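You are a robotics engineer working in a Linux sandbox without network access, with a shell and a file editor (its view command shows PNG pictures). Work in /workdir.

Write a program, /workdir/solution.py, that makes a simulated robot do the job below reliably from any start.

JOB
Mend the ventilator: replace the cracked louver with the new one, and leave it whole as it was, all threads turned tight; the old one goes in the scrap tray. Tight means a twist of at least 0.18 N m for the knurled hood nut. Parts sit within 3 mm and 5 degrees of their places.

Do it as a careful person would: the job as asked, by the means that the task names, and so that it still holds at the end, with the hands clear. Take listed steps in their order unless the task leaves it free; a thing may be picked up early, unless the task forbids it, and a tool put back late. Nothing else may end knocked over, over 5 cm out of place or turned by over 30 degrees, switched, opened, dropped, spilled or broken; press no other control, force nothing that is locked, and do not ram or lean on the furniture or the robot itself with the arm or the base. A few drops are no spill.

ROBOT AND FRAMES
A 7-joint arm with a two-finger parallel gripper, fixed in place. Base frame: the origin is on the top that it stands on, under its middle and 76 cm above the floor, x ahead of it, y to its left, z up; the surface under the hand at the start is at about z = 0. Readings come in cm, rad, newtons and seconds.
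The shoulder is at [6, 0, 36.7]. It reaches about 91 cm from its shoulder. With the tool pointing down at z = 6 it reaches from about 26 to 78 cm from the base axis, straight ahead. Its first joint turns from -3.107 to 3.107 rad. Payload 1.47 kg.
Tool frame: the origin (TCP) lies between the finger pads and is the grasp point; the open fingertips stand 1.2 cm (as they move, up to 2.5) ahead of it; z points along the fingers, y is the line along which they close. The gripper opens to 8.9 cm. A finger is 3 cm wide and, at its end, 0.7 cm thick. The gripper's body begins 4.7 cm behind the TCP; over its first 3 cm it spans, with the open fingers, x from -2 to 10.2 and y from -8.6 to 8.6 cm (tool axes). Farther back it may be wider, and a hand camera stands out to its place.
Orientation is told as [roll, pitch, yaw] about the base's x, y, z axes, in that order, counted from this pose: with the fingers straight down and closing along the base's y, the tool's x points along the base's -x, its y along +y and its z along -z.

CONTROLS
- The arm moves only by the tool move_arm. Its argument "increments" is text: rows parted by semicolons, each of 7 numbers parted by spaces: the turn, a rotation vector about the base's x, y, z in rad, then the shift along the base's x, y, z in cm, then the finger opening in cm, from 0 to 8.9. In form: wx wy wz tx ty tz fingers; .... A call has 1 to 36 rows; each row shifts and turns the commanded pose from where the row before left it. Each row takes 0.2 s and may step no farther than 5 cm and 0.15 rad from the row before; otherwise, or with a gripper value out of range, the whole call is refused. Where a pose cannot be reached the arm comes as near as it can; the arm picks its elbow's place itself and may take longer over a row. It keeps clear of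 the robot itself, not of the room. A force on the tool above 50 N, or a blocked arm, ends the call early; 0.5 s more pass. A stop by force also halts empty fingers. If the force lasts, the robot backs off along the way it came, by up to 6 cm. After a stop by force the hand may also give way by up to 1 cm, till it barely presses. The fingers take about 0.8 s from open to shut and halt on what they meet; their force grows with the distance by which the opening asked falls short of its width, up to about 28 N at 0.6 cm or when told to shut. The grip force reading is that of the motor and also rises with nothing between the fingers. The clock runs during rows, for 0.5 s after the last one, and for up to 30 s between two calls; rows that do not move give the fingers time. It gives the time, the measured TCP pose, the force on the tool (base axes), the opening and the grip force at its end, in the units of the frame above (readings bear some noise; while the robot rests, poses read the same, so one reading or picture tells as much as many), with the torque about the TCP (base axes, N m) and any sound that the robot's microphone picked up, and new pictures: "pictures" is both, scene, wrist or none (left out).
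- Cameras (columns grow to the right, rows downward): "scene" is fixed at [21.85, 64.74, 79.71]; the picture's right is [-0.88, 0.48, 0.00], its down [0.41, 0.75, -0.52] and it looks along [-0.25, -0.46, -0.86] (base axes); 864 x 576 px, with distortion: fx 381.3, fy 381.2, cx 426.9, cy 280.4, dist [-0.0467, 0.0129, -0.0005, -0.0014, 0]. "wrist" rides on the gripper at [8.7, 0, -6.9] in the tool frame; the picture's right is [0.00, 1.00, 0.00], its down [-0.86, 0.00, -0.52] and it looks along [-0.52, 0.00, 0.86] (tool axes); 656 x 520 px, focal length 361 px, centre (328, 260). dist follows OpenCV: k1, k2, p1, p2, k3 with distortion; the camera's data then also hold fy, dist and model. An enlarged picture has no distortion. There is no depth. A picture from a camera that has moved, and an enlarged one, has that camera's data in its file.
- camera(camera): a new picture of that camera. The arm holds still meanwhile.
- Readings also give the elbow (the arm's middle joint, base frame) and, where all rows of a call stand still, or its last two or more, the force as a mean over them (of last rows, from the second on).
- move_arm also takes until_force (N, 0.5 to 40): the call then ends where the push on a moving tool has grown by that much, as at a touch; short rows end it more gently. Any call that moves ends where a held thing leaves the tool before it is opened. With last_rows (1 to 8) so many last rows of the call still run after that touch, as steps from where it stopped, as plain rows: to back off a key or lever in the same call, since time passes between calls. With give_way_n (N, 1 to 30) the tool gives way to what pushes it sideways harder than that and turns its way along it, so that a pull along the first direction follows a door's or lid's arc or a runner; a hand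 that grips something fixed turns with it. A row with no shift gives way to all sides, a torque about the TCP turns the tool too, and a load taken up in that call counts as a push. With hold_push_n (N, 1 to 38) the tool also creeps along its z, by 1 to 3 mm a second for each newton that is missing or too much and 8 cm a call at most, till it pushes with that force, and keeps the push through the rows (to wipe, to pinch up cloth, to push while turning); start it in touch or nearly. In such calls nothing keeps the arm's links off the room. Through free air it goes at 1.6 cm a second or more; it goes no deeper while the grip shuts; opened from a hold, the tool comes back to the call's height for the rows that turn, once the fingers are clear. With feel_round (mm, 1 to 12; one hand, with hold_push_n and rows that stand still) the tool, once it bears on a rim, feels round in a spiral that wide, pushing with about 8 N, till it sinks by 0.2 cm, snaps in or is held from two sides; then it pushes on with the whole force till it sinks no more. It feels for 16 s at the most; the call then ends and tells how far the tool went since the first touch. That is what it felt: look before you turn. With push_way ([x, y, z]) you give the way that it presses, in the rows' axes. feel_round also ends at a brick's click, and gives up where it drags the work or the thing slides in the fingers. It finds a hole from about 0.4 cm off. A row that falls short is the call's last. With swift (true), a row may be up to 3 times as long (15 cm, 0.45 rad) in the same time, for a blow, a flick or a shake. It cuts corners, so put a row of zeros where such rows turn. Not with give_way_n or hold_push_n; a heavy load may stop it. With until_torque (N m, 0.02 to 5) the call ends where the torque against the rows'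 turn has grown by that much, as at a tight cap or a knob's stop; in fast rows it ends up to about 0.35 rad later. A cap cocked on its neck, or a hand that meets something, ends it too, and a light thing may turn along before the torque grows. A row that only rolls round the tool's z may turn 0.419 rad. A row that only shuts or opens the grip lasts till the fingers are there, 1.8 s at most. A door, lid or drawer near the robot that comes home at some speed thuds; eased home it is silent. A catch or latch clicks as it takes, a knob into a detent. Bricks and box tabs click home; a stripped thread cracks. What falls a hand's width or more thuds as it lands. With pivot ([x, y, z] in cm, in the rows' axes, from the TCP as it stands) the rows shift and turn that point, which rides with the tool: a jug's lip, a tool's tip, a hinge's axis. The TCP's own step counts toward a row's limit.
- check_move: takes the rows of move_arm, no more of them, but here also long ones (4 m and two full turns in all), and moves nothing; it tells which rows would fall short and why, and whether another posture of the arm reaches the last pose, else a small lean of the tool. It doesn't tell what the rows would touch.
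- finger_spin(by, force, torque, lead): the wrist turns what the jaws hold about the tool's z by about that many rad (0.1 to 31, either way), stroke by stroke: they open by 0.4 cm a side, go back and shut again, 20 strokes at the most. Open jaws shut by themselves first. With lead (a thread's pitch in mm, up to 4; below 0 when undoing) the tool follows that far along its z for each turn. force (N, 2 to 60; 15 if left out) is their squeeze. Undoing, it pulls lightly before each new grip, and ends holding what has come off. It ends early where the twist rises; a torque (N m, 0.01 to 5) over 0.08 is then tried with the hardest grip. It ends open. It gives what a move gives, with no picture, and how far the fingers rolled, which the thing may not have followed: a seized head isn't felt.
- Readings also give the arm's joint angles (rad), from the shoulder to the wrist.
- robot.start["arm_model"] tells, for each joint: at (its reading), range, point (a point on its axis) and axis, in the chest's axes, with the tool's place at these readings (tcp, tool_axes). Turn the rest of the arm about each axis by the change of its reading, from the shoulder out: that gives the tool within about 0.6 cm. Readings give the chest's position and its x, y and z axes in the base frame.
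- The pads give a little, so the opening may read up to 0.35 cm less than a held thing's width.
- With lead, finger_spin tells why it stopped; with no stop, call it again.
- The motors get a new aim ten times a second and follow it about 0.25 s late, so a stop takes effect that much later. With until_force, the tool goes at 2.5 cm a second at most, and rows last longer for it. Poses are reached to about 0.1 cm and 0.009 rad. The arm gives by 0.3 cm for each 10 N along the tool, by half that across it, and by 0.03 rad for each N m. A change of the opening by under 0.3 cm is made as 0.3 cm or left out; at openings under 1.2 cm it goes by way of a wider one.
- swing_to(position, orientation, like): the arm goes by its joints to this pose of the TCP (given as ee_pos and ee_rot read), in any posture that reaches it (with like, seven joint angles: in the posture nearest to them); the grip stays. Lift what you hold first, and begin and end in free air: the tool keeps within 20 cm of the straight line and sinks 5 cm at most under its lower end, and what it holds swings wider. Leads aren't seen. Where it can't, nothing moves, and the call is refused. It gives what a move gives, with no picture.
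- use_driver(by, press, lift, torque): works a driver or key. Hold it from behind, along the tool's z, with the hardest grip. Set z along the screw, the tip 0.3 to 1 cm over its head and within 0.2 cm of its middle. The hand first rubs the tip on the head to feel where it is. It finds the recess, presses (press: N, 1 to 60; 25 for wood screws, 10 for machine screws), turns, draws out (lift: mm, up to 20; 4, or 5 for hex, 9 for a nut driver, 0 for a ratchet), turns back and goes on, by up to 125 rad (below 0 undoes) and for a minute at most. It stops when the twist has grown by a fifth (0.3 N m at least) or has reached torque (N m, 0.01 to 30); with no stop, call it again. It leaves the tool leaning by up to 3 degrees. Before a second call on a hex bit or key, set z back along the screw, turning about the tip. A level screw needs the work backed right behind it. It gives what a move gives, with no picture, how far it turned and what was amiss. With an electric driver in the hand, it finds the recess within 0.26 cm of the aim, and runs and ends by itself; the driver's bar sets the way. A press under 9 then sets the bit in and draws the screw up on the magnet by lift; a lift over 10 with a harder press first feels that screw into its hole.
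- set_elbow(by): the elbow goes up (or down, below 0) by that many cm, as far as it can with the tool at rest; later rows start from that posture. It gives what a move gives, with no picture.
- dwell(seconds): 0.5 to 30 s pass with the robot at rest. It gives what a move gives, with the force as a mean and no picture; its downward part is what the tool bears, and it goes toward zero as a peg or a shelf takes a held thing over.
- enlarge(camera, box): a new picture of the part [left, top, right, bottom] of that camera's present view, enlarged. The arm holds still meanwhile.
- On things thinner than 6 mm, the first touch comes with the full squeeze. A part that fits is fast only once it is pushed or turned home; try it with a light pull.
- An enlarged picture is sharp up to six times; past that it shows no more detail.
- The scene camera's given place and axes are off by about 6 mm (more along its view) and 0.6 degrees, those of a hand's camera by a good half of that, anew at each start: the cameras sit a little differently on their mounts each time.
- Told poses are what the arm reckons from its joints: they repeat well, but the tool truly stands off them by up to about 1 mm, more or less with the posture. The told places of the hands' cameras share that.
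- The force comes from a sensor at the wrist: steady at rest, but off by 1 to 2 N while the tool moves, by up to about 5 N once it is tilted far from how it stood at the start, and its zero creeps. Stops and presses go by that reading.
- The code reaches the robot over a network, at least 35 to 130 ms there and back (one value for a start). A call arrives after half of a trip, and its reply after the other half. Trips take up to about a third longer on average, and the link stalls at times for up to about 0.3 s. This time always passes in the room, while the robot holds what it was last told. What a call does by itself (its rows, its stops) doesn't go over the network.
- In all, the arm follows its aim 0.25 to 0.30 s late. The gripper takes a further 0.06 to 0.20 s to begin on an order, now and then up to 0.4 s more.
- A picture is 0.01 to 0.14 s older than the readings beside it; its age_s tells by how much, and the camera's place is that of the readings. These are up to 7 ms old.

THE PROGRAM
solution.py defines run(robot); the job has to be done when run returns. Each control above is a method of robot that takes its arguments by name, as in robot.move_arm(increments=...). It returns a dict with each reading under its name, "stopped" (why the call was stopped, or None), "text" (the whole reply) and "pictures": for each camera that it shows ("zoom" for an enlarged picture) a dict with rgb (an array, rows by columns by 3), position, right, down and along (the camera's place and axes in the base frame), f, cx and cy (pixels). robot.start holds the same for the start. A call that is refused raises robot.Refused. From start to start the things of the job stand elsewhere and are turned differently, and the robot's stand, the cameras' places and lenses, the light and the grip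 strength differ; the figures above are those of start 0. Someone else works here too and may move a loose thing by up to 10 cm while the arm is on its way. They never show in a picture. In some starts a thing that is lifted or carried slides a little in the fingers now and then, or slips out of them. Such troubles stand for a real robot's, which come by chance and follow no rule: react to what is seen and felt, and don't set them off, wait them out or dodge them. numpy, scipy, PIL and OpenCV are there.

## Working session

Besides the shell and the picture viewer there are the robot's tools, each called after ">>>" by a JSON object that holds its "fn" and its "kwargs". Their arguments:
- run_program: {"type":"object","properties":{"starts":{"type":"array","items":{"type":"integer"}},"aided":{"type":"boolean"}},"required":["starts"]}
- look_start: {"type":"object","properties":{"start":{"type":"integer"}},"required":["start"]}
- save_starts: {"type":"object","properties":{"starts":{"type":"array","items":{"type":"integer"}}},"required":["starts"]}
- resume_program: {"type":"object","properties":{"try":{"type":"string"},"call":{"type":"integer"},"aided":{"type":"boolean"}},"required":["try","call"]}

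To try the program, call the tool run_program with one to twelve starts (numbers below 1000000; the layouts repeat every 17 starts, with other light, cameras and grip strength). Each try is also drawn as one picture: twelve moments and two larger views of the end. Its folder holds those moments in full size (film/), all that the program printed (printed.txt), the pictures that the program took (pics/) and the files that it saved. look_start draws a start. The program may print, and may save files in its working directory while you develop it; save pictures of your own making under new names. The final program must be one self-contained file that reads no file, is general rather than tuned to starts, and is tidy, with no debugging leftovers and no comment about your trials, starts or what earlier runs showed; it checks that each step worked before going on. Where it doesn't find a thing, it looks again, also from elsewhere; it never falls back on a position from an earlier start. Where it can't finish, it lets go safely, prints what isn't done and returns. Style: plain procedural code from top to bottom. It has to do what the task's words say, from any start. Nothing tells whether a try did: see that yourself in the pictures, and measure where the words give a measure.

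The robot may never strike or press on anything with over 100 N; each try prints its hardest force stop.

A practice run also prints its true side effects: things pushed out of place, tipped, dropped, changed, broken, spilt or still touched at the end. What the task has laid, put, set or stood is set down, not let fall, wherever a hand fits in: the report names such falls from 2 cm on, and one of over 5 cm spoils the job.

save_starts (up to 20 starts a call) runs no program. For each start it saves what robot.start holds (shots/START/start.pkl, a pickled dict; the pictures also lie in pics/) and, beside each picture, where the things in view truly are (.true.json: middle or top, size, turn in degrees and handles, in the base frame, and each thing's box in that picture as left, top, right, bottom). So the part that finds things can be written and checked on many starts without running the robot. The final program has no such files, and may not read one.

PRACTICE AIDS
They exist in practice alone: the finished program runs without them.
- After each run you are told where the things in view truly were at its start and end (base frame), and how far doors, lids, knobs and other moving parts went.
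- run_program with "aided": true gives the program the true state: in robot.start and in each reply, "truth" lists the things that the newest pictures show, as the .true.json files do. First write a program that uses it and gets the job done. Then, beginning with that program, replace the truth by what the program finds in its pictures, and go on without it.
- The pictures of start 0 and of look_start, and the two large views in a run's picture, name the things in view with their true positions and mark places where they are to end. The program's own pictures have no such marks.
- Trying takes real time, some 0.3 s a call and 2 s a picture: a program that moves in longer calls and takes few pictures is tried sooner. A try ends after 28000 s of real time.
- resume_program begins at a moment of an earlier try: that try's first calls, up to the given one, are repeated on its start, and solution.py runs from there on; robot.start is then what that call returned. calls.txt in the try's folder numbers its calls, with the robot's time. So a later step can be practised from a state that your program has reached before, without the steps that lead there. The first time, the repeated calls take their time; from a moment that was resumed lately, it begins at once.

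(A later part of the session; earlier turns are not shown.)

```bash
cd /workdir && cat src/g_job.py
```

```text
# ---------------------------------------------------------------- taking and putting

def choose(options, opening, name):
    """The roomiest of the poses (penalty, position, axes) that the arm can take."""
    for _, position, axes in roomiest(options, opening, scenery(name))[:12]:
        if lean(-axes[:, 2]) < 0.2 or in_reach(position, axes):
            return position, axes
    raise NoRoom('there is no room for the hand at the %s' % name)


def in_reach(position, axes):
    poses = [S['aim']] + path(S['aim'], (at(position, 30), axes), 12) + [(position, axes)]
    poses = poses[::len(poses) // 30 + 1] + poses[-1:]
    rows = [' '.join('%.5f' % x for x in (*turn_between(a, b), *(q - p), S['opening']))
            for (p, a), (q, b) in zip(poses, poses[1:])]
    return 'would fall short' not in S['robot'].check_move(increments=';'.join(rows))


def shut_on(solid):
    """Shuts the fingers on a part and notes how it sits in them."""
    name, foot, axis = solid
    rest(4, opening=0.0)
    if not holding(name):
        rest(3)
    if not holding(name):
        rest(3, opening=spread_for(name))
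        raise Trouble('the fingers missed the %s' % name)
    S['held'] = name
    S['in hand'] = (S['tool'].T @ (foot - S['tcp'])) * [1, 0, 1], unit((S['tool'].T @ axis) * [1, 0, 1])


def let_go(opening):
    S['held'] = None
    rest(3, opening=opening)


def grip_place(solid, axes):
    """Where the TCP goes to grip a part with the tool in these axes."""
    name, _, axis = solid
    back = PARTS[name]['grip'] - PARTS[name]['waist']
    position = middle_of(solid) - axes[:, 2] * back
    ground = middle_of(solid)[2] - depth(name, axis)
    tips = position[2] + axes[2, 2] * tip_reach(PARTS[name]['width']) - 1.5 * abs(axes[2, 0])
    return position + UP * max(ground + 0.3 - tips, 0)


def grips(solid, square):
    """The ways to grip a loose part, as (penalty, position, axes).  One that has tumbled is gripped
    so that it can be set down more upright; with square, the hand does not lean for one that stands."""
    name, foot, axis = solid
    if abs(axis[2]) > 0.99:
        yaws = np.pi + bearing(foot) - TWISTS
    else:
        yaws = np.arctan2(axis[1], axis[0]) + np.array([0, np.pi])
    options = []
    for yaw in yaws:
        for pitch in [0.0] if square and axis[2] > 0.99 else PITCHES:
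            axes = upright(yaw) @ turn_by([0, pitch, 0])
            skew = np.arctan2(axis @ axes[:, 0], -axis @ axes[:, 2])
            left = abs(skew - np.clip(skew, PITCHES[0], PITCHES[-1]))
            penalty = 12 * left + 2 * abs(pitch) + (lean(axis) < 0.8) * (4 * abs(skew) + 2 * (abs(skew) > 0.1))
            options.append((penalty, grip_place(solid, axes), axes))
    best = min(option[0] for option in options)
    return [option for option in options if option[0] < best + 7]


def reach_for(name, options, opening):
    """Looks at a loose part once more and brings the open fingers round it, in the roomiest of the poses."""
    tree = obstacles(scenery(name))
    position, axes = choose([o for o in options if not pinches(*o[1:], opening, tree)], opening, name)
    offset = position - middle_of(S['loose'][name])
    travel(position - 5 * axes[:, 2], axes, opening)
    off = sight_part(look(), name)
    if off is None or off > 1.0:
        raise Trouble('the %s is not where it was' % name)
    position = middle_of(S['loose'][name]) + offset
    move(position - 4 * axes[:, 2], axes)
    if not move(position, axes, 0.5, until_force=5) and np.linalg.norm(S['tcp'] - position) > 0.4:
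        move(position - 5 * axes[:, 2], axes, 1.5)
        raise NoRoom('the fingers met something on their way to the %s' % name)


def draw_out(name):
    """Draws a part that lies against something into the open, by any grip that fits."""
    solid, opening = S['loose'][name], PARTS[name]['width'] + 1.6
    options = []
    for twist in TWISTS:
        for pitch in PITCHES:
            axes = twisted(solid[1], twist, pitch)
            across = unit(at(axes[:, 0], 0))
            options += [(2 * abs(pitch) + 2 * abs(x), grip_place(solid, axes) + x * across, axes)
                        for x in (-1, -0.5, 0, 0.5, 1)]
    reach_for(name, options, opening)
    (position, axes), middle, tree = S['aim'], middle_of(S['loose'].pop(name)), obstacles(scenery())

    def room(way):
        steps = np.linspace(0.25, 1, 4)[:, None] * way
        part = np.minimum(tree.query(middle + steps)[0], from_clutter(middle + steps)) - radius(name)
        hand = [gaps([(position + step, axes)], opening, tree)[0] for step in steps]
        return np.minimum(np.minimum(part, hand), 3).sum() - 0.3 * abs(apart(middle + way, SHOULDER) - 46)

    way = max((length * heading(a) for length in (3, 6) for a in np.arange(16) * np.pi / 8), key=room)
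    log('draw out', name, position - middle, axes[:, 1], axes[:, 2], way)
    rest(4, opening=0.0)
    move(position + way + 0.2 * UP, axes, 0.5, until_force=5)
    S['last seen'][name] = middle + S['tcp'] - position
    let_go(opening)
    move(S['aim'][0] - 5 * axes[:, 2], axes, 1.5)
    examine(name, S['last seen'][name], 0.0)


def pick_up(name, square):
    """Grips a loose part and lifts it a little."""
    try:
        reach_for(name, grips(S['loose'][name], square), spread_for(name))
    except NoRoom:
        draw_out(name)
        raise
    shut_on(S['loose'][name])
    del S['loose'][name]
    position, axes = S['aim']
    move(position - 2.5 * axes[:, 2] + 2.5 * UP, axes, 1.5)


def poses_on_rod(name, offset, pitch=0.0):
    """Poses that put the given point of the tool at a part's seat, at any twist."""
    seat = at(S['pole'], PARTS[name]['seat'])
    return [(0.0, seat - axes @ offset, axes) for axes in (twisted(seat, t, pitch) for t in TWISTS)]


def bears_pole():
    return S['reading']['ft_force'][2] < -5


def lift_off(name):
    """Draws the held part up and off the rod."""
    position, axes = S['aim']
    clear = at(position, ROD_TOP + 0.8 + PARTS[name]['grip'])
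    for _ in range(3):
        passed = move(clear, axes, 0.5, until_force=7)
        if bears_pole():
            break
        if passed:
            S['on'].remove(name)
            return move(clear + 2.7 * UP, axes, 1.5)
    move(position, axes, 0.3)
    raise Trouble('the %s sticks on the rod' % name)


def take_off(name):
    """Takes the top part off the rod."""
    if name == 'nut':
        unscrew()
    else:
        grip = PARTS[name]['grip']
        _, axes = choose(poses_on_rod(name, grip * UP), spread_for(name), name)
        travel(at(S['pole'], 24.5), axes, spread_for(name))
        if sight_pole(look()) > 1.0:
            raise Trouble('the pole is not where it was')
        position = at(S['pole'], PARTS[name]['seat'] + grip)
        move(at(position, 23.5), axes)
        if not move(position, axes, 0.5, until_force=5) and S['tcp'][2] > position[2] + 0.4:
            raise Trouble('the fingers met something on their way to the %s' % name)
        shut_on((name, at(position, PARTS[name]['seat']), UP))
    lift_off(name)


def locate(name):
    if not S['held'] and name not in S['on'] and name not in S['loose']:
        find(name)


def take(name):
    """Takes a part from wherever it is, so that it is held about square."""
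    for count in range(5):
        locate(name)
        if name in S['on']:
            take_off(name)
        elif not S['held']:
            pick_up(name, count > 0)
        sight_held(look())
        if held_square():
            return
        park(name)
    raise Trouble('the %s cannot be gripped square' % name)


def standing_poses(place, yaws):
    """Poses that set the held part down at a place, as upright as can be."""
    name, (foot, axis) = S['held'], S['in hand']
    middle = middle_of((name, foot, axis))
    options = []
    for extra in (0, 0.15, -0.15, 0.3):
        for yaw in yaws:
            axes = upright(yaw) @ turn_by([0, np.clip(held_skew() + extra, PITCHES[0], PITCHES[-1]), 0])
            position = place + UP * depth(name, axes @ axis) - axes @ middle
            options.append((20 * abs(extra), position, axes))
    return options


def set_down(position, axes, opening):
    """Lowers the held part till it stands, lets go of it and looks where it stays."""
    name = S['held']
    move(position + 4 * UP, axes)
    above = feel_down(position - 0.8 * UP) - 0.8
    log('set down', name, above)
    if above > 2.2:
        raise Trouble('the %s met something on its way down' % name)
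    _, foot, axis = held_solid()
    let_go(opening)
    S['last seen'][name] = foot
    move(S['aim'][0] - 5 * axes[:, 2], axes, 1.5)
    if lean(axis) < 0.5:
        S['loose'][name] = name, at(middle_of((name, foot, axis)), TRAY_FLOOR * in_tray(foot)), UP
        if sight_part(look(), name) is not None:
            return
    if not examine(name, foot, 0.0):
        raise Trouble('the %s is not where it was set down' % name)


def park(name):
    """Sets the held part down on a bare piece of the table."""
    for _ in range(4):
        options = []
        for penalty, place in parking_places(name):
            yaws = np.pi + bearing(place) - TWISTS[::2]
            options += [(penalty + extra, *pose) for extra, *pose in standing_poses(place, yaws) if extra == 0]
        position, axes = choose(options, spread_for(name), name)
        place = at(position + axes @ middle_of((name, *S['in hand'])), 0)
        travel(position + 12 * UP, axes)
        patch = np.linalg.norm(FLOOR - place, axis=-1) < radius(name) + 2.5
        bare = looks_bare(look(), patch)
        log('park', place, bare)
        S['bare'][patch] = False
        if bare:
            set_down(position, axes, spread_for(name))
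            S['bare'][patch] = True
            return
    raise Trouble('there is no bare place for the %s' % name)


def scrap(name):
    """Sets the held part down in the middle of the tray."""
    opening = PARTS[name]['width'] + 1.2
    for level in (24, 8, 8, 8):
        centre, yaw = S['tray']
        yaws = [yaw + side * np.pi / 2 + a for side in (-1, 1) for a in np.arange(-0.9, 1.0, 0.15)]
        position, axes = choose(standing_poses(at(centre, TRAY_FLOOR), yaws), opening, name)
        travel(position + level * UP, axes)
        if not sight_tray([look()], centre):
            find_tray(centre)
        elif level == 8 and apart(S['tray'][0], centre) < 1.0:
            break
    else:
        raise Trouble('the tray does not stay in its place')
    set_down(position + S['tray'][0] - centre, axes, opening)
    if not in_tray(middle_of(S['loose'][name]), 2.5):
        raise Trouble('the %s is not in the tray' % name)


def find_rod(name, axes, seat):
    """Lowers the held part over the rod.  Where it lands on the rod's end, it is tried again a
    little to the side, round and round."""
    size = 0.11 if name == 'nut' else 0.22
    misses = [0 * UP] + [size * r * heading(a) for r in (1, 2) for a in (0, np.pi, 1, -1, 2.1, -2.1)]
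    foot, axis = S['in hand']
    highest = 0.0
    for miss in misses + misses[:3]:
        over = at(S['pole'], 0) - axes @ (foot + miss)
        move(over + (ROD_TOP + 0.4) * UP, axes, 0.45, until_force=4)
        above = feel_down(over + (seat - 0.6) * UP, 4.0) - 0.6
        log('find rod', name, miss[:2], above)
        if above < (max(0.15, highest - 0.36) if name == 'nut' else 0.6):
            S['in hand'] = foot + miss, axis
            return
        if not -1.0 < seat + above - ROD_TOP < 0.3:
            break
        highest = max(highest, above)
        move(at(S['aim'][0], over[2] + ROD_TOP + 0.4), axes, 0.5)
        trim()
    raise Trouble('the %s does not go on the rod' % name)


def put_on(name, seat):
    """Threads the held part on the rod and lowers it till its foot is at the seat."""
    options = poses_on_rod(name, S['in hand'][0], held_skew())
    _, axes = choose(options[:2] if name == 'nut' else options, spread_for(name), name)
    travel(at(S['pole'], ROD_TOP + 3.5) - axes @ S['in hand'][0], axes)
    view = look()
    sight_held(view)
    if sight_pole(view) > 1.0 or not held_square():
        raise Trouble('the %s or the pole has shifted' % name)
    axes = upright(yaw_of(axes)) @ turn_by([0, held_skew(), 0])
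    move(at(S['pole'], ROD_TOP + 2.2) - axes @ S['in hand'][0], axes)
    trim()
    find_rod(name, axes, seat)
    S['on'].append(name)


def sight_on_rod(name):
    """Brings the pole's place up to date and gives the height of a part's foot on the rod."""
    view = look()
    if sight_pole(view) > 1.0:
        raise Trouble('the pole is not where it was')
    level = height_on_rod(view, name)
    if level is None:
        S['on'].remove(name)
        S['last seen'][name] = S['pole']
        raise Trouble('the %s is not on the rod' % name)
    return level


def leave_seated(name):
    """Lets go of a part on the rod and checks from above that it is on its seat."""
    let_go(spread_for(name))
    move(at(S['aim'][0], 25.5), step=1.5)
    if abs(sight_on_rod(name) - PARTS[name]['seat']) > 0.3:
        raise Trouble('the %s is not on its seat' % name)


# ---------------------------------------------------------------- the nut

def stroke(level, start, end, lead=0.0, step=0.4, **options):
    """Turns the hand from one twist to another, with the held nut on the pole's axis; it sinks by
    lead for each rad."""
    across = S['in hand'][0][0] if S['held'] else 0.0
    poses = []
    for twist in np.linspace(start, end, int(np.ceil(abs(end - start) / step)) + 1):
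        axes = twisted(S['pole'], twist)
        poses.append((at(S['pole'], level - lead * (twist - start)) - across * axes[:, 0], axes))
    return follow(path(S['aim'], poses[0]) + poses[1:], **options)


def pressed_turn(by, step=0.06, **options):
    """Turns the held nut on, or off below 0, under a light push that keeps the pole from turning along."""
    position, axes = S['aim']
    count = int(np.ceil(abs(by) / step))
    poses = [(position, turn_by(-UP * by * (k + 1) / count) @ axes) for k in range(count)]
    if not follow(poses, hold_push_n=5, **options):
        return False
    S['aim'] = at(position, S['tcp'][2] - GIVE * S['reading']['ft_force'][2]), S['aim'][1]
    return True


def open_and_return(level, twist):
    let_go(5.0)
    stroke(level, twist_of(*S['aim']), twist)
    trim()


def sight_nut():
    S['nut foot'] = np.clip(sight_on_rod('nut'), PARTS['nut']['seat'], NUT_LOOSE)


def grip_nut(twist):
    """Grips the nut on the rod; gives the height of the TCP."""
    position, axes = at(S['pole'], S['nut foot'] + PARTS['nut']['grip']), twisted(S['pole'], twist)
    if S['tcp'][2] < position[2] + 1:
        move(position, axes)
    elif not move(position, axes, 0.5, until_force=5):
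        raise Trouble('the fingers met something on their way to the nut')
    shut_on(('nut', at(position, S['nut foot']), UP))
    S['in hand'] = PARTS['nut']['grip'] * UP, -UP
    return position[2]


def nut_is_free():
    """Tries the held nut with a light pull; one that does not follow is eased back."""
    (position, axes), before = S['aim'], S['tcp'][2]
    move(position + 0.5 * UP, axes, 0.075, until_force=3.5)
    log('pull', S['tcp'][2] - before, S['reading']['ft_force'], bool(S['reading']['stopped']))
    if S['tcp'][2] > before + 0.33 and not bears_pole():
        return True
    move(position, axes)
    return False


def undo_gently(level):
    """An undoing stroke near the thread's end.  A nut that resists there would turn the pole along,
    so it is turned on a little, which sets it right."""
    for _ in range(2):
        if stroke(level, twist_of(*S['aim']), -SWING, LEAD, 0.15, until_torque=0.15):
            return True
        twist = twist_of(*S['aim'])
        stroke(level, twist, twist + 0.5, LEAD, 0.15, until_torque=0.15)
    return False


def unscrew():
    """Turns the nut off its thread, stroke by stroke, and ends holding it."""
    travel(at(S['pole'], 25.5), twisted(S['pole'], SWING), 5.0)
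    for count in range(18):
        if count % 3 == 0:
            sight_nut()
        level = grip_nut(SWING)
        near_end = S['nut foot'] > NUT_LOOSE - 0.25
        if count == 0 and not near_end:
            pressed_turn(-0.6)
            log('loosened', twist_felt(), S['reading']['ft_force'], S['tcp'][2] - level)
        if not (undo_gently(level) if near_end else stroke(level, twist_of(*S['aim']), -SWING, LEAD)):
            raise Trouble('the nut does not turn')
        if near_end and nut_is_free():
            return
        S['nut foot'] = min(S['nut foot'] + 2 * SWING * LEAD, NUT_LOOSE)
        open_and_return(level + 2 * SWING * LEAD, SWING)
    raise Trouble('the nut does not come off')


def twist_felt():
    return S['reading']['wrist_torque'][2]


def turn_tight(zero):
    """Turns the nut on in small steps from where it met resistance; True once it is tight."""
    twists = []
    while twist_of(*S['aim']) < SWING + 0.3 and len(twists) < 12:
        pressed_turn(0.05)
        twists.append(twist_felt() - zero)
        log('tight', twists[-1], twist_of(*S['aim']), S['tcp'][2], S['reading']['ft_force'], S['reading']['opening'], S['reading']['finger_force'])
        if len(twists) > 2 and (np.mean(twists[-3:]) >= TIGHT or sum(t > 0.8 * TIGHT for t in twists) >= 6):
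            return True
        if len(twists) > 4 and max(twists) < 0.08:
            break
    return False


def start_thread():
    """Gives the held nut its first turn and checks that the thread has taken it."""
    stroke(S['tcp'][2] - 0.03, twist_of(*S['aim']), SWING, LEAD, 0.14, until_torque=0.12)
    if nut_is_free():
        lift_off('nut')
        raise Trouble('the nut has not caught its thread')
    S['caught'] = True


def screw_down():
    """Turns the nut down its thread, stroke by stroke, and ends holding it once it is tight."""
    seat = PARTS['nut']['seat']
    for count in range(16):
        log('stroke', askew(), S['reading']['ft_force'], S['tcp'][2], S['nut foot'])
        open_and_return(S['aim'][0][2], -SWING)
        if count % 3 == 0:
            sight_nut()
            if count and S['nut foot'] > NUT_LOOSE - 0.15:
                break
        zero = twist_felt()
        grip_nut(-SWING)
        step = 0.4 if S['nut foot'] > seat + 0.2 else 0.15
        if not pressed_turn(2 * SWING, step, until_torque=0.12) and turn_tight(zero):
            S['caught'] = False
            return
        S['nut foot'] = max(S['nut foot'] - 2 * SWING * LEAD, seat)
    S['caught'] = False
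    raise Trouble('the nut does not get tight')


# ---------------------------------------------------------------- the job

def set_aside(name):
    take(name)
    park(name)


def discard(name):
    take(name)
    scrap(name)


def install(name):
    take(name)
    put_on(name, PARTS[name]['seat'])
    leave_seated(name)


def fasten(name):
    locate(name)
    if name in S['on'] and S['caught']:
        travel(at(S['pole'], 25.5), twisted(S['pole'], -SWING), 5.0)
    else:
        take(name)
        put_on(name, NUT_LOOSE)
        start_thread()
    screw_down()
    leave_seated(name)


def recover():
    """After a step that failed: gives up a part that is gone or fast, and backs off."""
    name = S['held']
    gone = name and not holding(name)
    if gone:
        S['last seen'][name] = at(S['tcp'], 0)
        S['loose'].pop(name, None)
        S['on'] = [n for n in S['on'] if n != name]
    if gone or name in S['on']:
        let_go(spread_for(name))
    position, axes = S['aim']
    clear = ROD_TOP + 7 if apart(position, S['pole']) < 4 else min(position[2] + 4, 38)
    move(position - axes[:, 2] * max(clear - position[2], 0), axes, 1.0)


def persist(step, name):
    """Does a step with a part, trying again where it fails."""
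    for attempt in range(10):
        try:
            if attempt:
                recover()
            if attempt % 3 == 2 and S['held']:
                park(S['held'])
            return step(name)
        except Trouble as trouble:
            print('Trying again:', trouble)
            log('TROUBLE', trouble, S['tcp'], S['reading']['opening'], S['halt'])
    raise Hopeless('the %s could not be brought to its place' % name)


def withdraw():
    """Sets down what is held and takes the hand up and clear."""
    try:
        if S['held']:
            recover()
        if S['held']:
            park(S['held'])
        position, axes = S['aim']
        move(*within_reach(at(position, max(position[2], 36)), axes))
    except Trouble as trouble:
        print('The hand could not be taken clear:', trouble)


def run(robot):
    S.clear()
    S.update({'robot': robot, 'opening': 8.9, 'held': None, 'mount': np.zeros(8), 'pole': np.zeros(3),
              'on': list(ASSEMBLY), 'nut foot': PARTS['nut']['seat'], 'caught': False, 'wound': False, 'loose': {},
              'last seen': {}, 'tray': None, 'clutter': None,
              'free': np.zeros(ROOM.shape[:3], bool), 'bare': np.zeros(FLOOR.shape[:2], bool)})
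    note(robot.start)
    steps = [(set_aside, 'nut', 'take the nut off'),
             (set_aside, 'hood', 'take the hood off'),
             (discard, 'cracked louver', 'put the cracked louver in the scrap tray'),
             (install, 'new louver', 'put the new louver on'),
             (install, 'hood', 'put the hood on'),
             (fasten, 'nut', 'screw the nut on tight')]
    try:
        survey()
        while steps:
            persist(*steps[0][:2])
            steps.pop(0)
        print('The ventilator is mended.')
    except (Trouble, Hopeless) as reason:
        print('Stopped: %s. Not done: %s.' % (reason, '; '.join(step[2] for step in steps)))
    withdraw()
```

```bash
cd /workdir && cat dev/t_find.py dev/x_chaos.py dev/resume.py dev/at.py; ls runs | tail -5; ls runs/045* | head -30
```

```text
"""re-rates every logged examine"""
import sys; sys.path.insert(0,'/workdir/dev')
from util import *
import re,pickle,gzip
from multiprocessing import Pool
np.set_printoptions(suppress=True,precision=2,linewidth=200)
g=lib(); S=g['S']; globals().update({k:v for k,v in g.items() if not k.startswith('__')})
def cases():
    for run in sys.argv[1:]:
        lines=open(f'/workdir/runs/{run}/log.txt').read().split('\n')
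        for line in lines:
            m=re.match(r'(\d+) tumbled (.*?) \[\[(\S+) (\S+) (\S+) (\S+) ',line)
            if m: yield run,int(m[1]),m[2],float(m[3]),np.array([float(m[4]),float(m[5]),0]),PLATE*(float(m[6])>12)
def setup(c):
    run,t,name,old,place,level=c
    L=[l for l in looks(run) if t-9<l['t']<t+0.6 and apart(l['ee_pos'],place)<9 and l['ee_pos'][2]<36+level][-2:]
    cks=sorted(glob.glob(f'/workdir/runs/{run}/ck_*.pkl')); ck=([f for f in cks if int(f[-8:-4])<=t] or cks)[-1]
    S.update(pickle.load(gzip.open(ck))); S['clutter']=None
    views=[restore(g,l) for l in L]; S['loose'].pop(name,None)
    return L,views
def one(c):
    run,t,name,old,place,level=c
    L,views=setup(c)
    if not views: return None
    q,s=tumbled(views,name,place,level)
    if s is None: return None
    ground=[]
    for v in views:
        body=fill_hull(np.zeros(v['rgb'].shape[:2],np.uint8),project(v,surface(s)))
        band=(cv2.dilate(body,np.ones((31,31),np.uint8))-cv2.dilate(body,np.ones((7,7),np.uint8)))*past_fingers(v)
        ground.append((np.maximum(v['colours']['table'],v['colours']['red'])*band).sum()/(band.sum()+20))
    d=np.linalg.norm((FLOOR-middle_of(s))[...,:2],axis=-1)
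    text='%s %4d %s old %.2f new %.2f like %s ground %s bare %.2f z %s mid %s ax %s'%(run,t,name[:4],old,q,np.array([likeness(v,s) for v in views]),np.array(ground),S['bare'][d<radius(name)+2].mean(),[round(l['ee_pos'][2]) for l in L],middle_of(s).round(1),s[2])
    im=draw(g,views[0],[s],scenery(name),2); cv2.putText(im,'%s %d %.2f'%(run[9:],t,q),(2,14),0,.45,(0,255,255))
    return q,text,im
if __name__=='__main__':
    R=sorted([r for r in Pool(os.cpu_count()).map(one,list(cases())) if r],key=lambda r:-r[0])
    for q,text,im in R:
        if q>0.2: print(text)
    sheet([r[2] for r in R if r[0]>0.3][-60:],'/tmp/m.png',10,170,170)
TRUE = {'nut': 'knurled hood nut', 'hood': 'rain hood', 'new louver': 'louver', 'cracked louver': 'cracked louver'}
_follow = follow
CHAOS = dict(rng=None, left={})
def follow(poses, opening=None, **options):
    name = S['held']
    if CHAOS['rng'] is None:
        import time
        CHAOS['rng'] = np.random.default_rng(int(time.time() * 1000) % 2 ** 31)
    rng = CHAOS['rng']
    key = name, S.get('brought')
    if name and name not in S['on'] and not options and len(poses) >= 4 and CHAOS['left'].setdefault(key, 1) and name in DROPS and rng.random() < 0.7:
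        CHAOS['left'][key] -= 1
        k = int(rng.integers(0, len(poses) - 1))
        if k:
            _follow(poses[:k])
        tip = heading(rng.uniform(0, 6.3)) * rng.uniform(0, 0.35)
        p, a = S['aim']
        if p[2] > 8 and (apart(p, S['pole']) > 7 or p[2] > 25):
            _follow([(p, turn_by(tip * t / 3) @ a) for t in (1, 2, 3)])
            ahead = [(p + 0.7 * (q - p), S['aim'][1]) for q, b in poses[k:k + 3]]
        else:
            ahead = [(p + 0.7 * (q - p), a) for q, b in poses[k:k + 3]]
        S['held'] = None
        _follow(ahead, PARTS[name]['width'] + 0.8)
        _follow([S['aim']] * 8, 0.0)
        S['held'] = name
        seen = [(x['centre'], x.get('tilt')) for c in ('scene', 'wrist') for x in S['robot'].camera(camera=c).get('truth', []) if x['name'] == TRUE[name]][:1]
        print('DROP', name, 't %.0f' % S['reading']['clock'], 'at', p.round(0), 'from pole %.0f' % apart(p, S['pole']), seen)
        log('DROP', name, p, seen)
        raise Trouble('the %s left the fingers' % name)
    return _follow(poses, opening, **options)
DROPS = list(TRUE)
"""resume.py run time [extra.py]: builds solution.py to go on from a checkpoint; prints the call to resume at"""
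import sys,glob,subprocess,re
run,t=sys.argv[1],float(sys.argv[2])
f=min(glob.glob(f'/workdir/runs/{run}/ck_*.pkl'),key=lambda f:abs(int(f[-8:-4])-t)); t=int(f[-8:-4])
calls=[(int(l.split()[0]),float(l.split()[1])) for l in open(f'/workdir/runs/{run}/calls.txt') if re.match(r'\d+ [\d.]+ s',l)]
import pickle,gzip,base64
data=base64.b64encode(open(f,'rb').read()).decode()
open('/tmp/ck.py','w').write(f'''
def survey():
    import pickle, gzip, base64
    S.update(pickle.loads(gzip.decompress(base64.b64decode("{data}"))))
    S['skip'], S['brought'] = S['brought'], 0
    S.setdefault('caught', False); S.setdefault('wound', False)
    note(S['reading'])
    if np.linalg.norm(S['aim'][0] - S['tcp']) > 0.5:
        S['aim'] = S['tcp'], S['tool']
    if 'experiment' in globals():
        experiment()
        raise Hopeless('experiment over')
''')
subprocess.run(['python3','/workdir/dev/build.py','/workdir/dev/log.py','/tmp/ck.py']+sys.argv[3:])
print(f,[c for c in calls if abs(c[1]-t)<1.6])
"""at.py run cols width [crop l,t,r,b|full] gamma times..."""
import sys; sys.path.insert(0,'/workdir/dev')
from util import *
run,cols,w,crop,gam=sys.argv[1],int(sys.argv[2]),int(sys.argv[3]),sys.argv[4],float(sys.argv[5]); ims=[]
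for t in sys.argv[6:]:
    r=run
    if ':' in t: r,t=t.split(':')
    f=pic_at(r,float(t)); i=cv2.imread(f)
    if crop!='full':
        l,tp,rr,b=map(int,crop.split(',')); i=i[tp:b,l:rr]
    i=((i/255.)**gam*255).astype(np.uint8); i=cv2.resize(i,(w,int(w*i.shape[0]/i.shape[1])),interpolation=cv2.INTER_CUBIC)
    cv2.putText(i,t+' '+os.path.basename(f)[:3],(4,16),0,.55,(0,255,255),1); ims.append(i)
sheet(ims,'/tmp/m.png',cols,w,ims[0].shape[0])
045_start5
045_start6
045_start7
045_start8
045_start9
runs/045_start0:
calls.txt
ck_0030.pkl
ck_0183.pkl
ck_0239.pkl
ck_0400.pkl
ck_0432.pkl
ck_0463.pkl
ck_0520.pkl
ck_0539.pkl
ck_0593.pkl
ck_0599.pkl
ck_0737.pkl
ck_0755.pkl
ck_0764.pkl
ck_0775.pkl
ck_0792.pkl
ck_0844.pkl
ck_0885.pkl
film
film.png
log.txt
looks.txt
pics
printed.txt
solution.py

runs/045_start1:
calls.txt
ck_0029.pkl
```

```bash
cd /workdir && cat dev/util.py; for s in 3 10 11 8; do echo == $s; cat runs/045_start$s/printed.txt | cut -c1-220; done; grep -n "tumbled\|free\|TROUBLE\|DROP" runs/045_start3/log.txt | cut -c1-260 | tail -70
```

```text
import json, cv2, numpy as np, glob, os
def load(path):
    j = json.load(open(path.replace('.png', '.json')))
    c = {k: (np.array(v, float) if isinstance(v, list) else v) for k, v in j.items()}
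    c['rgb'] = cv2.imread(path)[..., ::-1].copy()
    return c
def truth(s, name):
    for c in ['scene', 'wrist']:
        for t in json.load(open(f'/workdir/shots/{s % 17}/pics/000_{c}.true.json'))['things']:
            if t['name'] == name: return t
from scipy.spatial.transform import Rotation
def lib(*parts):
    g = {}
    for p in sorted(glob.glob('/workdir/src/*.py')):
        if not parts or os.path.basename(p)[0] in parts: exec(compile(open(p).read(), p, 'exec'), g)
    g['S'].update({'mount': np.zeros(8), 'held': None, 'nut foot': 18.5, 'hand camera': (np.array([8.655, 0, -6.87]), Rotation.from_matrix(RC).as_matrix()), 'tray': None, 'loose': {}})
    g['log'] = lambda *a: None
    return g
RC = np.array([[0, 1, 0], [-0.8556, 0, -0.5177], [-0.5177, 0, 0.8556]]).T
def view(g, path, opening=8.88, wrist=None):
    c = load(path)
    wrist = ('dist' not in c and c['rgb'].shape[1] == 656) if wrist is None else wrist
    A = np.column_stack([c['right'], c['down'], c['along']]); R = A @ RC.T
    rd = dict(ee_pos=c['position'] - R @ [8.66, 0, -6.9], ee_rot=Rotation.from_matrix(R @ np.diag([-1., 1, -1])).as_euler('xyz'), opening=opening)
    return view_of(g, dict(rd, pictures={'wrist' if wrist else 'scene': c}), 'wrist' if wrist else 'scene')
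def view_of(g, r, cam='wrist'):
    g['note'](r); return g['make_view'](cam)
def draw(g, v, solids, others=(), scale=2, crop=True):
    im = cv2.resize(v['rgb'][..., ::-1].astype(np.uint8), None, fx=scale, fy=scale, interpolation=cv2.INTER_CUBIC); allp = []
    for k, s in enumerate(solids):
        p, n, o = g['edges_of'](v, s, solids[:k] + solids[k + 1:] + list(others))
        px = g['project'](v, s[1] + p @ g['frame'](s[2]).T); allp += list(px)
        for q, f in zip(px, o): cv2.circle(im, tuple(np.round((q + .5) * scale - .5).astype(int)), 1, (0, 255, 0) if f else (0, 0, 255), -1)
    if crop and allp:
        a = np.array(allp) * scale; lo = np.maximum(a.min(0) - 25, 0).astype(int); hi = (a.max(0) + 25).astype(int)
        im = im[lo[1]:hi[1], lo[0]:hi[0]]
    return im
def sheet(ims, path, cols=4, w=480, h=480):
    out = []
    for i in ims:
        s = min(w / i.shape[1], h / i.shape[0]); i = cv2.resize(i, None, fx=s, fy=s, interpolation=cv2.INTER_AREA if s < 1 else cv2.INTER_LINEAR)
        c = np.zeros((h, w, 3), np.uint8); c[:min(h, i.shape[0]), :min(w, i.shape[1])] = i[:h, :w]; out.append(c)
    while len(out) % cols: out.append(out[0] * 0)
    cv2.imwrite(path, np.vstack([np.hstack(out[i:i + cols]) for i in range(0, len(out), cols)]))
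import functools
@functools.cache
def looks(run):
    L = [json.loads(l) for l in open(f'/workdir/runs/{run}/looks.txt')]
    fs = [f for f in sorted(glob.glob(f'/workdir/runs/{run}/pics/*_wrist.png'), key=lambda f: int(os.path.basename(f).split('_')[0])) if not f.endswith('000_wrist.png')]
    J = [json.load(open(f.replace('.png', '.json'))) for f in fs]; k = 0
    for l in L:
        R = Rotation.from_euler('xyz', l['ee_rot']).as_matrix() @ np.diag([-1., 1, -1]); p = l['ee_pos'] + R @ l['cam'][0]
        while k < len(J) and np.linalg.norm(p - J[k]['position']) > 0.6: k += 1
        if k >= len(J): break
        l['file'] = fs[k]; k += 1
    return [l for l in L if 'file' in l]
def look_at(run, t):
    return min(looks(run), key=lambda l: abs(l['t'] - t))
def pic_at(run, t):
    return look_at(run, t)['file']
def restore(g, l):
    S = g['S']; A = np.array
    S.update(mount=A(l['mount']), held=l['held'], pole=A(l['pole']), on=list(l['on']), tray=(A(l['tray'][0]), l['tray'][1]) if l['tray'] else None,
             loose={k: (k, A(s[0]), A(s[1])) for k, s in l['loose'].items()}, reading=dict(l, clock=l['t']), tcp=A(l['ee_pos']),
             tool=Rotation.from_euler('xyz', l['ee_rot']).as_matrix() @ g['DOWN'])
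    S.setdefault('last seen', {}); S['nut foot'] = l.get('nut', 18.5)
    S.setdefault('bare', np.ones(g['FLOOR'].shape[:2], bool)); S.setdefault('free', np.zeros(g['ROOM'].shape[:3], bool))
    if l['held']: S['in hand'] = tuple(map(A, l['hand']))
    S['hand camera'] = tuple(map(A, l['cam']))
    return view_of(g, dict(l, clock=l['t'], pictures={'wrist': load(l['file'])}))
== 3
DROP nut t 192 at [28. 34. 22.] from pole 19 []
Trying again: the nut left the fingers
Trying again: the nut is not where it was set down
DROP hood t 689 at [49. 22. 28.] from pole 5 [([76.2, -1.4, 3.3], 0)]
Trying again: the hood left the fingers
Stopped: the hood is not to be seen. Not done: take the hood off; put the cracked louver in the scrap tray; put the new louver on; put the hood on; screw the nut on tight.
== 10
DROP hood t 193 at [56. -5. 28.] from pole 13 [([55.5, -6.6, 1.6], 0)]
Trying again: the hood left the fingers
DROP cracked louver t 280 at [ 68. -14.  18.] from pole 17 [([66.3, -14.3, 2.1], 0)]
Trying again: the cracked louver left the fingers
Trying again: the fingers met something on their way to the cracked louver
Trying again: the fingers met something on their way to the cracked louver
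Trying again: the fingers met something on their way to the cracked louver
Trying again: the fingers met something on their way to the cracked louver
Trying again: the fingers met something on their way to the cracked louver
Trying again: the fingers met something on their way to the cracked louver
Trying again: the fingers met something on their way to the cracked louver
Trying again: the fingers met something on their way to the cracked louver
Trying again: the fingers met something on their way to the cracked louver
Stopped: the cracked louver could not be brought to its place. Not done: put the cracked louver in the scrap tray; put the new louver on; put the hood on; screw the nut on tight.
== 11
DROP hood t 193 at [52. 24. 28.] from pole 8 [([56.3, 65.4, 1.6], 0)]
Trying again: the hood left the fingers
DROP cracked louver t 315 at [53. 16. 27.] from pole 0 [([46.1, 33.2, 1.7], 0)]
Trying again: the cracked louver left the fingers
DROP hood t 424 at [38. 44.  6.] from pole 32 [([37.9, 43.9, 1.6], 0)]
Trying again: the hood left the fingers
DROP nut t 509 at [46. 25. 26.] from pole 11 []
Trying again: the nut left the fingers
Trying again: the arm cannot be unwound: it found no way there; nothing moved
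Trying again: the arm cannot be unwound: it found no way there; nothing moved
Trying again: the arm cannot be unwound: it found no way there; nothing moved
Trying again: the arm cannot be unwound: it found no way there; nothing moved
Trying again: the arm cannot be unwound: it found no way there; nothing moved
Trying again: the arm cannot be unwound: it found no way there; nothing moved
Trying again: the arm cannot be unwound: it found no way there; nothing moved
Trying again: the arm cannot be unwound: it found no way there; nothing moved
Trying again: the arm cannot be unwound: it found no way there; nothing moved
Stopped: the nut could not be brought to its place. Not done: screw the nut on tight.
The hand could not be taken clear: the arm cannot be unwound: it found no way there; nothing moved
== 8
DROP hood t 191 at [ 8. 52. 28.] from pole 3 []
Trying again: the hood left the fingers
Trying again: there is no room for the hand at the hood
Trying again: there is no room for the hand at the hood
Trying again: there is no room for the hand at the hood
Trying again: there is no room for the hand at the hood
Trying again: there is no room for the hand at the hood
Trying again: there is no room for the hand at the hood
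Trying again: there is no room for the hand at the hood
Trying again: there is no room for the hand at the hood
Trying again: there is no room for the hand at the hood
Stopped: the hood could not be brought to its place. Not done: take the hood off; put the cracked louver in the scrap tray; put the new louver on; put the hood on; screw the nut on tight.
484:1092   free 0.25 [75.12 -1.57 1.53] [-0.13 0.68 -0.72]
485:1092   free 0.23 [75.07 -1.70 1.22] [0.27 -0.63 -0.73]
486:1092   free 0.20 [75.91 -1.27 2.51] [0.10 -0.01 0.99]
487:1103 tumbled hood [[0.32 42.20 -2.10 1.60 0.40 -0.57 -0.72] [0.29 42.00 -2.60 1.60 0.61 -0.33 -0.72] [0.29 42.50 -2.30 0.70 0.00 0.00 -1.00] [0.28 41.20 -2.10 1.60 -0.70 0.01 -0.72] [0.26 40.90 -1.40 1.60 -0.63 0.31 -0.72]]
488:1103   free 0.45 [42.60 -2.00 2.10] [0.54 -0.51 -0.67]
489:1103   free 0.30 [42.19 -2.85 2.32] [0.61 -0.35 -0.71]
490:1103   free 0.31 [42.71 -2.49 0.78] [0.18 -0.23 -0.96]
491:1103   free 0.29 [41.34 -2.18 1.53] [-0.64 -0.02 -0.76]
497:1132 tumbled hood [[0.28 48.70 -11.00 1.60 -0.41 -0.57 -0.72] [0.25 48.00 -9.90 1.60 -0.59 0.37 -0.72] [0.22 48.40 -9.60 1.60 -0.43 0.55 -0.72] [0.21 51.10 -12.00 1.60 0.57 -0.40 -0.72] [0.20 48.90 -10.20 0.70 0.00 0.00 -1.00]]
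498:1132   free 0.28 [48.67 -11.03 1.62] [-0.42 -0.56 -0.71]
499:1132   free 0.25 [47.71 -10.09 0.90] [-0.62 0.29 -0.72]
500:1132   free 0.23 [47.85 -10.03 1.20] [-0.59 0.34 -0.73]
501:1132   free 0.26 [50.55 -12.19 0.20] [0.44 -0.49 -0.76]
502:1141 tumbled hood [[0.25 33.60 -9.10 1.60 0.50 -0.49 -0.72] [0.22 32.40 -8.90 1.60 -0.09 0.69 -0.72] [0.20 34.70 -8.00 1.60 0.50 -0.48 -0.72] [0.19 31.80 -9.00 1.60 -0.33 0.62 -0.72] [0.17 35.00 -7.60 2.50 0.00 0.00 1.00]]
503:1141   free 0.33 [33.74 -9.32 1.93] [0.51 -0.53 -0.68]
504:1141   free 0.22 [32.11 -8.75 1.15] [-0.16 0.70 -0.69]
505:1141   free 0.23 [35.07 -8.46 2.98] [0.54 -0.50 -0.67]
506:1141   free 0.22 [31.48 -8.98 0.50] [-0.37 0.57 -0.74]
508:1179 tumbled hood [[0.30 75.70 -1.90 1.60 0.57 -0.40 -0.72] [0.25 75.80 -1.70 1.60 0.39 -0.57 -0.72] [0.20 75.70 -1.70 0.70 0.00 0.00 -1.00] [0.16 75.40 -2.40 1.60 -0.02 -0.70 -0.72] [0.16 74.80 -3.00 1.60 0.70 -0.01 -0.72]]
509:1179   free 0.31 [75.55 -1.87 1.65] [0.53 -0.43 -0.73]
510:1179   free 0.24 [75.82 -1.84 1.85] [0.46 -0.54 -0.71]
511:1179   free 0.49 [75.91 -1.37 0.11] [-0.05 -0.03 -1.00]
512:1179   free 0.22 [75.60 -2.19 1.49] [0.02 -0.61 -0.79]
513:1195 tumbled hood [[0.29 42.90 -1.90 1.60 0.56 -0.41 -0.72] [0.24 41.90 -1.40 0.70 0.00 0.00 -1.00] [0.24 41.60 -2.50 1.60 -0.36 -0.60 -0.72] [0.24 41.90 -2.80 1.60 -0.02 -0.70 -0.72] [0.23 42.30 -1.80 1.60 0.43 -0.55 -0.72]]
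514:1195   free 0.31 [42.98 -1.88 1.85] [0.56 -0.42 -0.72]
515:1195   free 0.24 [42.33 -1.86 0.58] [0.16 -0.17 -0.97]
516:1195   free 0.26 [41.69 -2.71 0.78] [-0.29 -0.63 -0.72]
517:1195   free 0.25 [41.87 -2.95 0.49] [-0.05 -0.65 -0.76]
519:1228 tumbled hood [[0.20 23.80 17.90 1.60 -0.60 0.35 -0.72] [0.14 24.20 15.90 1.60 -0.62 -0.32 -0.72] [0.14 26.00 15.20 2.50 0.00 0.00 1.00] [0.13 24.00 16.20 1.60 -0.69 -0.07 -0.72] [0.08 23.50 15.70 1.60 -0.35 0.60 -0.72]]
520:1228   free 0.21 [23.53 18.04 1.78] [-0.66 0.36 -0.66]
521:1228   free 0.15 [24.27 15.89 1.50] [-0.61 -0.29 -0.74]
522:1228   free 0.17 [25.99 15.15 2.36] [0.01 -0.05 1.00]
523:1228   free 0.13 [24.19 15.89 1.41] [-0.71 -0.13 -0.69]
524:1244 tumbled hood [[0.37 76.90 -0.90 0.70 0.00 0.00 -1.00] [0.29 76.50 -1.70 1.60 -0.40 -0.57 -0.72] [0.28 77.30 -1.10 1.60 -0.01 -0.70 -0.72] [0.28 75.60 -1.80 1.60 -0.60 -0.35 -0.72] [0.27 75.80 -0.90 1.60 -0.69 -0.12 -0.72]]
525:1244   free 1.03 [76.10 -1.27 -0.57] [-0.04 -0.01 -1.00]
526:1244   free 0.27 [76.66 -1.73 2.29] [-0.43 -0.67 -0.60]
527:1244   free 0.30 [77.26 -1.03 1.53] [-0.03 -0.68 -0.74]
528:1244   free 0.31 [75.46 -1.54 1.44] [-0.47 -0.21 -0.86]
530:1285 tumbled hood []
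531:1296 tumbled hood []
533:1324 tumbled hood [[0.27 32.00 -11.10 1.60 0.68 -0.15 -0.72] [0.23 31.30 -11.40 1.60 0.56 -0.42 -0.72] [0.20 31.90 -10.70 1.60 0.59 0.37 -0.72] [0.19 32.60 -10.10 1.60 0.39 -0.58 -0.72] [0.18 32.40 -10.60 0.70 0.00 0.00 -1.00]]
534:1324   free 0.28 [31.85 -11.24 0.85] [0.69 -0.15 -0.71]
535:1324   free 0.33 [31.34 -11.47 2.15] [0.59 -0.45 -0.67]
536:1324   free 0.25 [31.81 -11.56 0.82] [0.55 0.26 -0.80]
537:1324   free 0.25 [32.92 -10.02 2.45] [0.39 -0.64 -0.66]
538:1335 tumbled hood [[0.27 49.10 -9.00 1.60 -0.28 0.64 -0.72] [0.22 48.70 -10.80 1.60 -0.60 -0.36 -0.72] [0.21 49.20 -11.40 1.60 -0.45 -0.53 -0.72] [0.19 48.20 -9.90 1.60 -0.67 0.19 -0.72] [0.18 49.60 -10.50 0.70 0.00 0.00 -1.00]]
539:1335   free 0.26 [49.12 -8.97 1.53] [-0.28 0.65 -0.70]
540:1335   free 0.27 [48.18 -10.27 1.64] [-0.77 -0.17 -0.61]
541:1335   free 0.26 [48.72 -10.93 0.65] [-0.51 -0.48 -0.72]
542:1335   free 0.28 [47.88 -10.07 1.46] [-0.78 0.11 -0.61]
544:1370 tumbled hood [[0.29 42.40 -2.10 1.60 0.34 -0.61 -0.72] [0.24 42.70 -2.20 0.70 0.00 0.00 -1.00] [0.23 42.50 -2.40 1.60 0.61 -0.34 -0.72] [0.19 42.20 -2.50 1.60 0.04 -0.70 -0.72] [0.18 40.60 0.70 1.60 -0.62 0.32 -0.72]]
545:1370   free 0.32 [42.41 -2.11 1.56] [0.37 -0.60 -0.71]
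546:1370   free 0.23 [42.91 -2.24 0.65] [0.07 -0.00 -1.00]
547:1370   free 0.24 [42.48 -2.35 1.74] [0.61 -0.30 -0.74]
548:1370   free 0.26 [42.17 -2.57 1.47] [0.16 -0.74 -0.65]
549:1382 tumbled hood [[0.26 32.30 -10.80 1.60 0.67 -0.21 -0.72] [0.24 32.70 -10.50 1.60 0.29 -0.63 -0.72] [0.22 32.30 -11.00 1.60 0.69 -0.10 -0.72] [0.18 30.80 -10.40 1.60 -0.33 0.62 -0.72] [0.17 31.90 -10.40 0.70 0.00 0.00 -1.00]]
550:1382   free 0.31 [32.18 -11.02 1.26] [0.71 -0.24 -0.66]
551:1382   free 0.21 [33.13 -10.24 2.38] [0.35 -0.56 -0.75]
552:1382   free 0.33 [32.14 -11.02 1.20] [0.71 -0.24 -0.66]
553:1382   free 0.21 [31.26 -9.61 3.00] [-0.31 0.67 -0.68]
555:1412 tumbled hood [[0.31 66.60 -21.50 1.60 -0.69 -0.13 -0.72] [0.26 65.90 -20.40 1.60 -0.60 0.35 -0.72] [0.24 67.20 -20.70 2.50 0.00 0.00 1.00] [0.22 67.20 -20.10 1.60 0.44 0.54 -0.72] [0.22 67.20 -21.20 0.70 0.00 0.00 -1.00]]
556:1412   free 0.27 [66.61 -21.52 1.51] [-0.66 -0.15 -0.74]
557:1412   free 0.34 [65.90 -20.44 1.82] [-0.64 0.38 -0.67]
558:1412   free 0.27 [67.38 -20.68 2.32] [0.06 -0.01 1.00]
559:1412   free 0.26 [67.16 -20.14 2.23] [0.53 0.58 -0.62]
560:1421 tumbled hood [[0.24 62.50 -29.40 1.60 0.65 0.26 -0.72] [0.23 61.50 -28.20 1.60 0.00 0.70 -0.72] [0.23 61.50 -28.60 1.60 0.29 0.63 -0.72] [0.21 62.00 -28.90 1.60 0.70 0.05 -0.72] [0.17 61.30 -28.70 0.70 0.00 0.00 -1.00]]
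561:1421   free 0.24 [62.47 -29.48 1.46] [0.67 0.23 -0.71]
562:1421   free 0.27 [61.53 -28.32 1.50] [-0.09 0.58 -0.81]
563:1421   free 0.22 [61.47 -28.50 2.30] [0.24 0.67 -0.70]
564:1421   free 0.20 [61.99 -28.97 1.41] [0.70 0.10 -0.71]
```

```bash
cd /workdir && nproc && grep -c tumbled runs/04*/log.txt runs/03[5-9]*/log.txt | grep -v ":0" | tr '\n' ' '; grep -n "tumbled nut\|TROUBLE\|DROP\|part nut" runs/045_start3/log.txt | cut -c1-200 | head -40
```

```text
2
runs/041_start125/log.txt:4 runs/042_start12/log.txt:12 runs/042_start122/log.txt:5 runs/042_start129/log.txt:5 runs/042_start4/log.txt:7 runs/043_start12/log.txt:5 runs/043_start130/log.txt:5 runs/043_start4/log.txt:5 runs/044_start125/log.txt:2 runs/044_start144/log.txt:1 runs/045_start0/log.txt:10 runs/045_start1/log.txt:25 runs/045_start10/log.txt:2 runs/045_start11/log.txt:5 runs/045_start2/log.txt:7 runs/045_start3/log.txt:48 runs/045_start4/log.txt:29 runs/045_start5/log.txt:9 runs/045_start6/log.txt:19 runs/045_start7/log.txt:9 runs/045_start8/log.txt:1 runs/045_start9/log.txt:4 runs/035_start125/log.txt:16 runs/035_start131/log.txt:4 runs/036_start125/log.txt:11 runs/037_start125/log.txt:9 23:192 DROP nut [28.00 34.00 22.24] []
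24:192 TROUBLE the nut left the fingers [28.00 34.04 18.28] 0.00 
36:231 tumbled nut [[0.69 24.70 36.30 0.90 0.00 0.00 -1.00] [0.57 24.90 36.20 1.70 0.19 -0.68 0.71] [0.51 24.90 36.20 1.70 0.07 0.70 0.71] [0.51 24.90 36.20 1.70 0.32 -0.63 0.71] [0.50 24.70 36.60 1.7
53:239 part nut 0.78 0.92 [24.89 36.25 2.46] [-0.02 -0.01 -1.00]
69:282 tumbled nut [[0.40 41.70 41.70 1.70 0.90 0.44 0.00] [0.39 41.70 41.70 1.70 0.90 0.44 0.00] [0.33 41.70 41.30 1.70 -0.70 -0.12 0.71] [0.33 41.60 41.60 1.70 -0.68 -0.18 0.71] [0.30 41.90 41.80 1.
74:282 TROUBLE the nut is not where it was set down [40.94 41.43 11.00] 8.87 
87:313 tumbled nut [[0.49 41.80 41.60 1.70 0.92 0.40 0.00] [0.41 41.80 41.60 1.70 0.89 0.46 0.00] [0.34 41.90 41.60 1.70 0.31 0.64 0.71] [0.34 41.70 41.60 1.70 -0.98 -0.22 0.00] [0.30 41.80 41.60 1.70
108:324 tumbled nut [[0.09 46.70 32.30 13.40 0.00 0.00 -1.00] [0.09 44.30 34.20 14.20 -0.04 -1.00 0.00] [0.05 45.60 31.10 14.20 0.64 0.30 0.71] [0.05 45.40 31.10 14.20 0.07 0.70 0.71] [0.04 45.70 31.1
139:353 tumbled nut [[0.24 41.80 71.90 1.70 -1.00 -0.03 0.00] [0.16 41.70 71.40 1.70 -0.85 0.53 0.00] [0.16 41.60 71.50 1.70 -0.76 0.65 0.00] [0.15 41.50 72.10 1.40 0.00 0.00 1.00] [0.14 41.60 72.20 1
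157:364 tumbled nut [[0.04 37.30 28.10 13.80 0.00 0.00 1.00] [0.04 38.70 26.10 14.20 -0.57 0.42 0.71] [0.03 39.40 25.90 14.20 -0.91 0.43 0.00] [0.03 39.10 25.80 14.20 -0.29 -0.64 0.71] [0.02 39.20 26.
183:392 tumbled nut [[0.17 41.10 71.00 1.70 -0.84 0.54 0.00] [0.14 41.00 70.80 1.70 0.71 -0.71 0.00] [0.13 41.30 71.40 1.70 -1.00 0.05 0.00] [0.13 41.10 71.10 1.70 -0.70 -0.06 0.71] [0.13 41.10 71.00 
203:427 tumbled nut [[0.23 40.20 29.40 2.90 0.78 -0.63 0.00] [0.22 40.90 29.80 2.90 -0.62 0.79 0.00] [0.20 41.50 30.00 2.90 0.15 -0.99 0.00] [0.19 40.60 29.70 2.90 0.71 -0.70 0.00] [0.14 39.50 28.80 2
219:437 tumbled nut [[0.17 49.30 29.70 2.90 -0.68 -0.73 0.00] [0.17 49.20 29.80 2.90 -0.65 -0.76 0.00] [0.17 48.40 30.30 2.90 0.11 -0.70 0.71] [0.14 45.90 31.00 2.90 -0.15 -0.99 0.00] [0.10 49.00 29.9
242:464 tumbled nut [[0.23 37.90 68.50 1.70 -0.13 0.99 0.00] [0.23 37.50 67.80 1.70 -0.69 0.72 0.00] [0.19 38.20 68.60 1.70 -0.75 0.67 0.00] [0.17 38.00 68.00 1.70 0.64 -0.77 0.00] [0.17 38.10 68.90 1
260:498 tumbled nut [[0.03 41.60 32.20 14.20 0.70 -0.08 0.71] [0.03 41.60 31.40 14.20 0.31 0.64 0.71] [0.03 41.40 31.10 14.20 0.57 -0.82 0.00] [0.02 40.70 30.50 14.20 -1.00 -0.09 0.00] [0.02 41.60 31.
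281:511 tumbled nut [[0.17 42.30 72.30 1.70 -0.71 -0.05 0.71] [0.16 42.30 72.30 1.70 -0.68 0.20 0.71] [0.13 41.70 71.50 1.70 -0.82 0.57 0.00] [0.11 41.80 71.40 1.70 0.60 -0.80 0.00] [0.09 41.40 71.30 
300:542 tumbled nut [[0.15 48.70 30.30 2.90 -0.64 -0.77 0.00] [0.13 50.00 28.60 2.90 -0.86 -0.51 0.00] [0.12 50.00 28.30 2.90 -0.70 0.10 0.71] [0.10 48.50 30.40 2.90 0.02 -1.00 0.00] [0.09 49.70 29.20
322:570 tumbled nut [[0.24 49.00 21.00 2.90 -0.58 0.81 0.00] [0.20 49.50 21.40 2.90 -0.69 0.72 0.00] [0.15 45.30 21.90 2.90 0.92 -0.40 0.00] [0.14 49.60 21.70 2.90 -1.00 0.09 0.00] [0.14 49.40 21.40 2
338:578 tumbled nut [[0.22 43.00 19.60 2.90 0.42 0.91 0.00] [0.18 43.60 19.30 2.90 0.32 0.95 0.00] [0.17 43.80 19.50 2.90 -0.30 0.64 0.71] [0.17 42.00 23.40 2.90 0.07 -1.00 0.00] [0.16 43.20 19.70 2.9
359:608 tumbled nut [[0.49 41.80 41.60 1.70 0.92 0.38 0.00] [0.37 41.90 41.60 1.70 0.89 0.46 0.00] [0.37 41.70 41.60 1.70 -0.98 -0.21 0.00] [0.33 41.90 41.60 1.70 0.33 0.62 0.71] [0.33 41.80 41.60 1.7
369:616 part nut 0.89 0.95 [40.44 40.99 1.66] [0.92 0.40 0.00]
379:641 part nut 0.43 0.61 [28.15 33.57 0.00] [0.00 0.00 1.00]
381:646 part nut 0.88 0.87 [27.95 33.52 0.00] [0.00 0.00 1.00]
388:667 part nut 0.80 0.85 [28.04 34.00 0.00] [0.00 0.00 1.00]
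395:689 DROP hood [48.61 22.25 27.54] [[[76.20 -1.40 3.30] 0]]
396:689 TROUBLE the hood left the fingers [52.13 18.29 27.56] 0.00 
```

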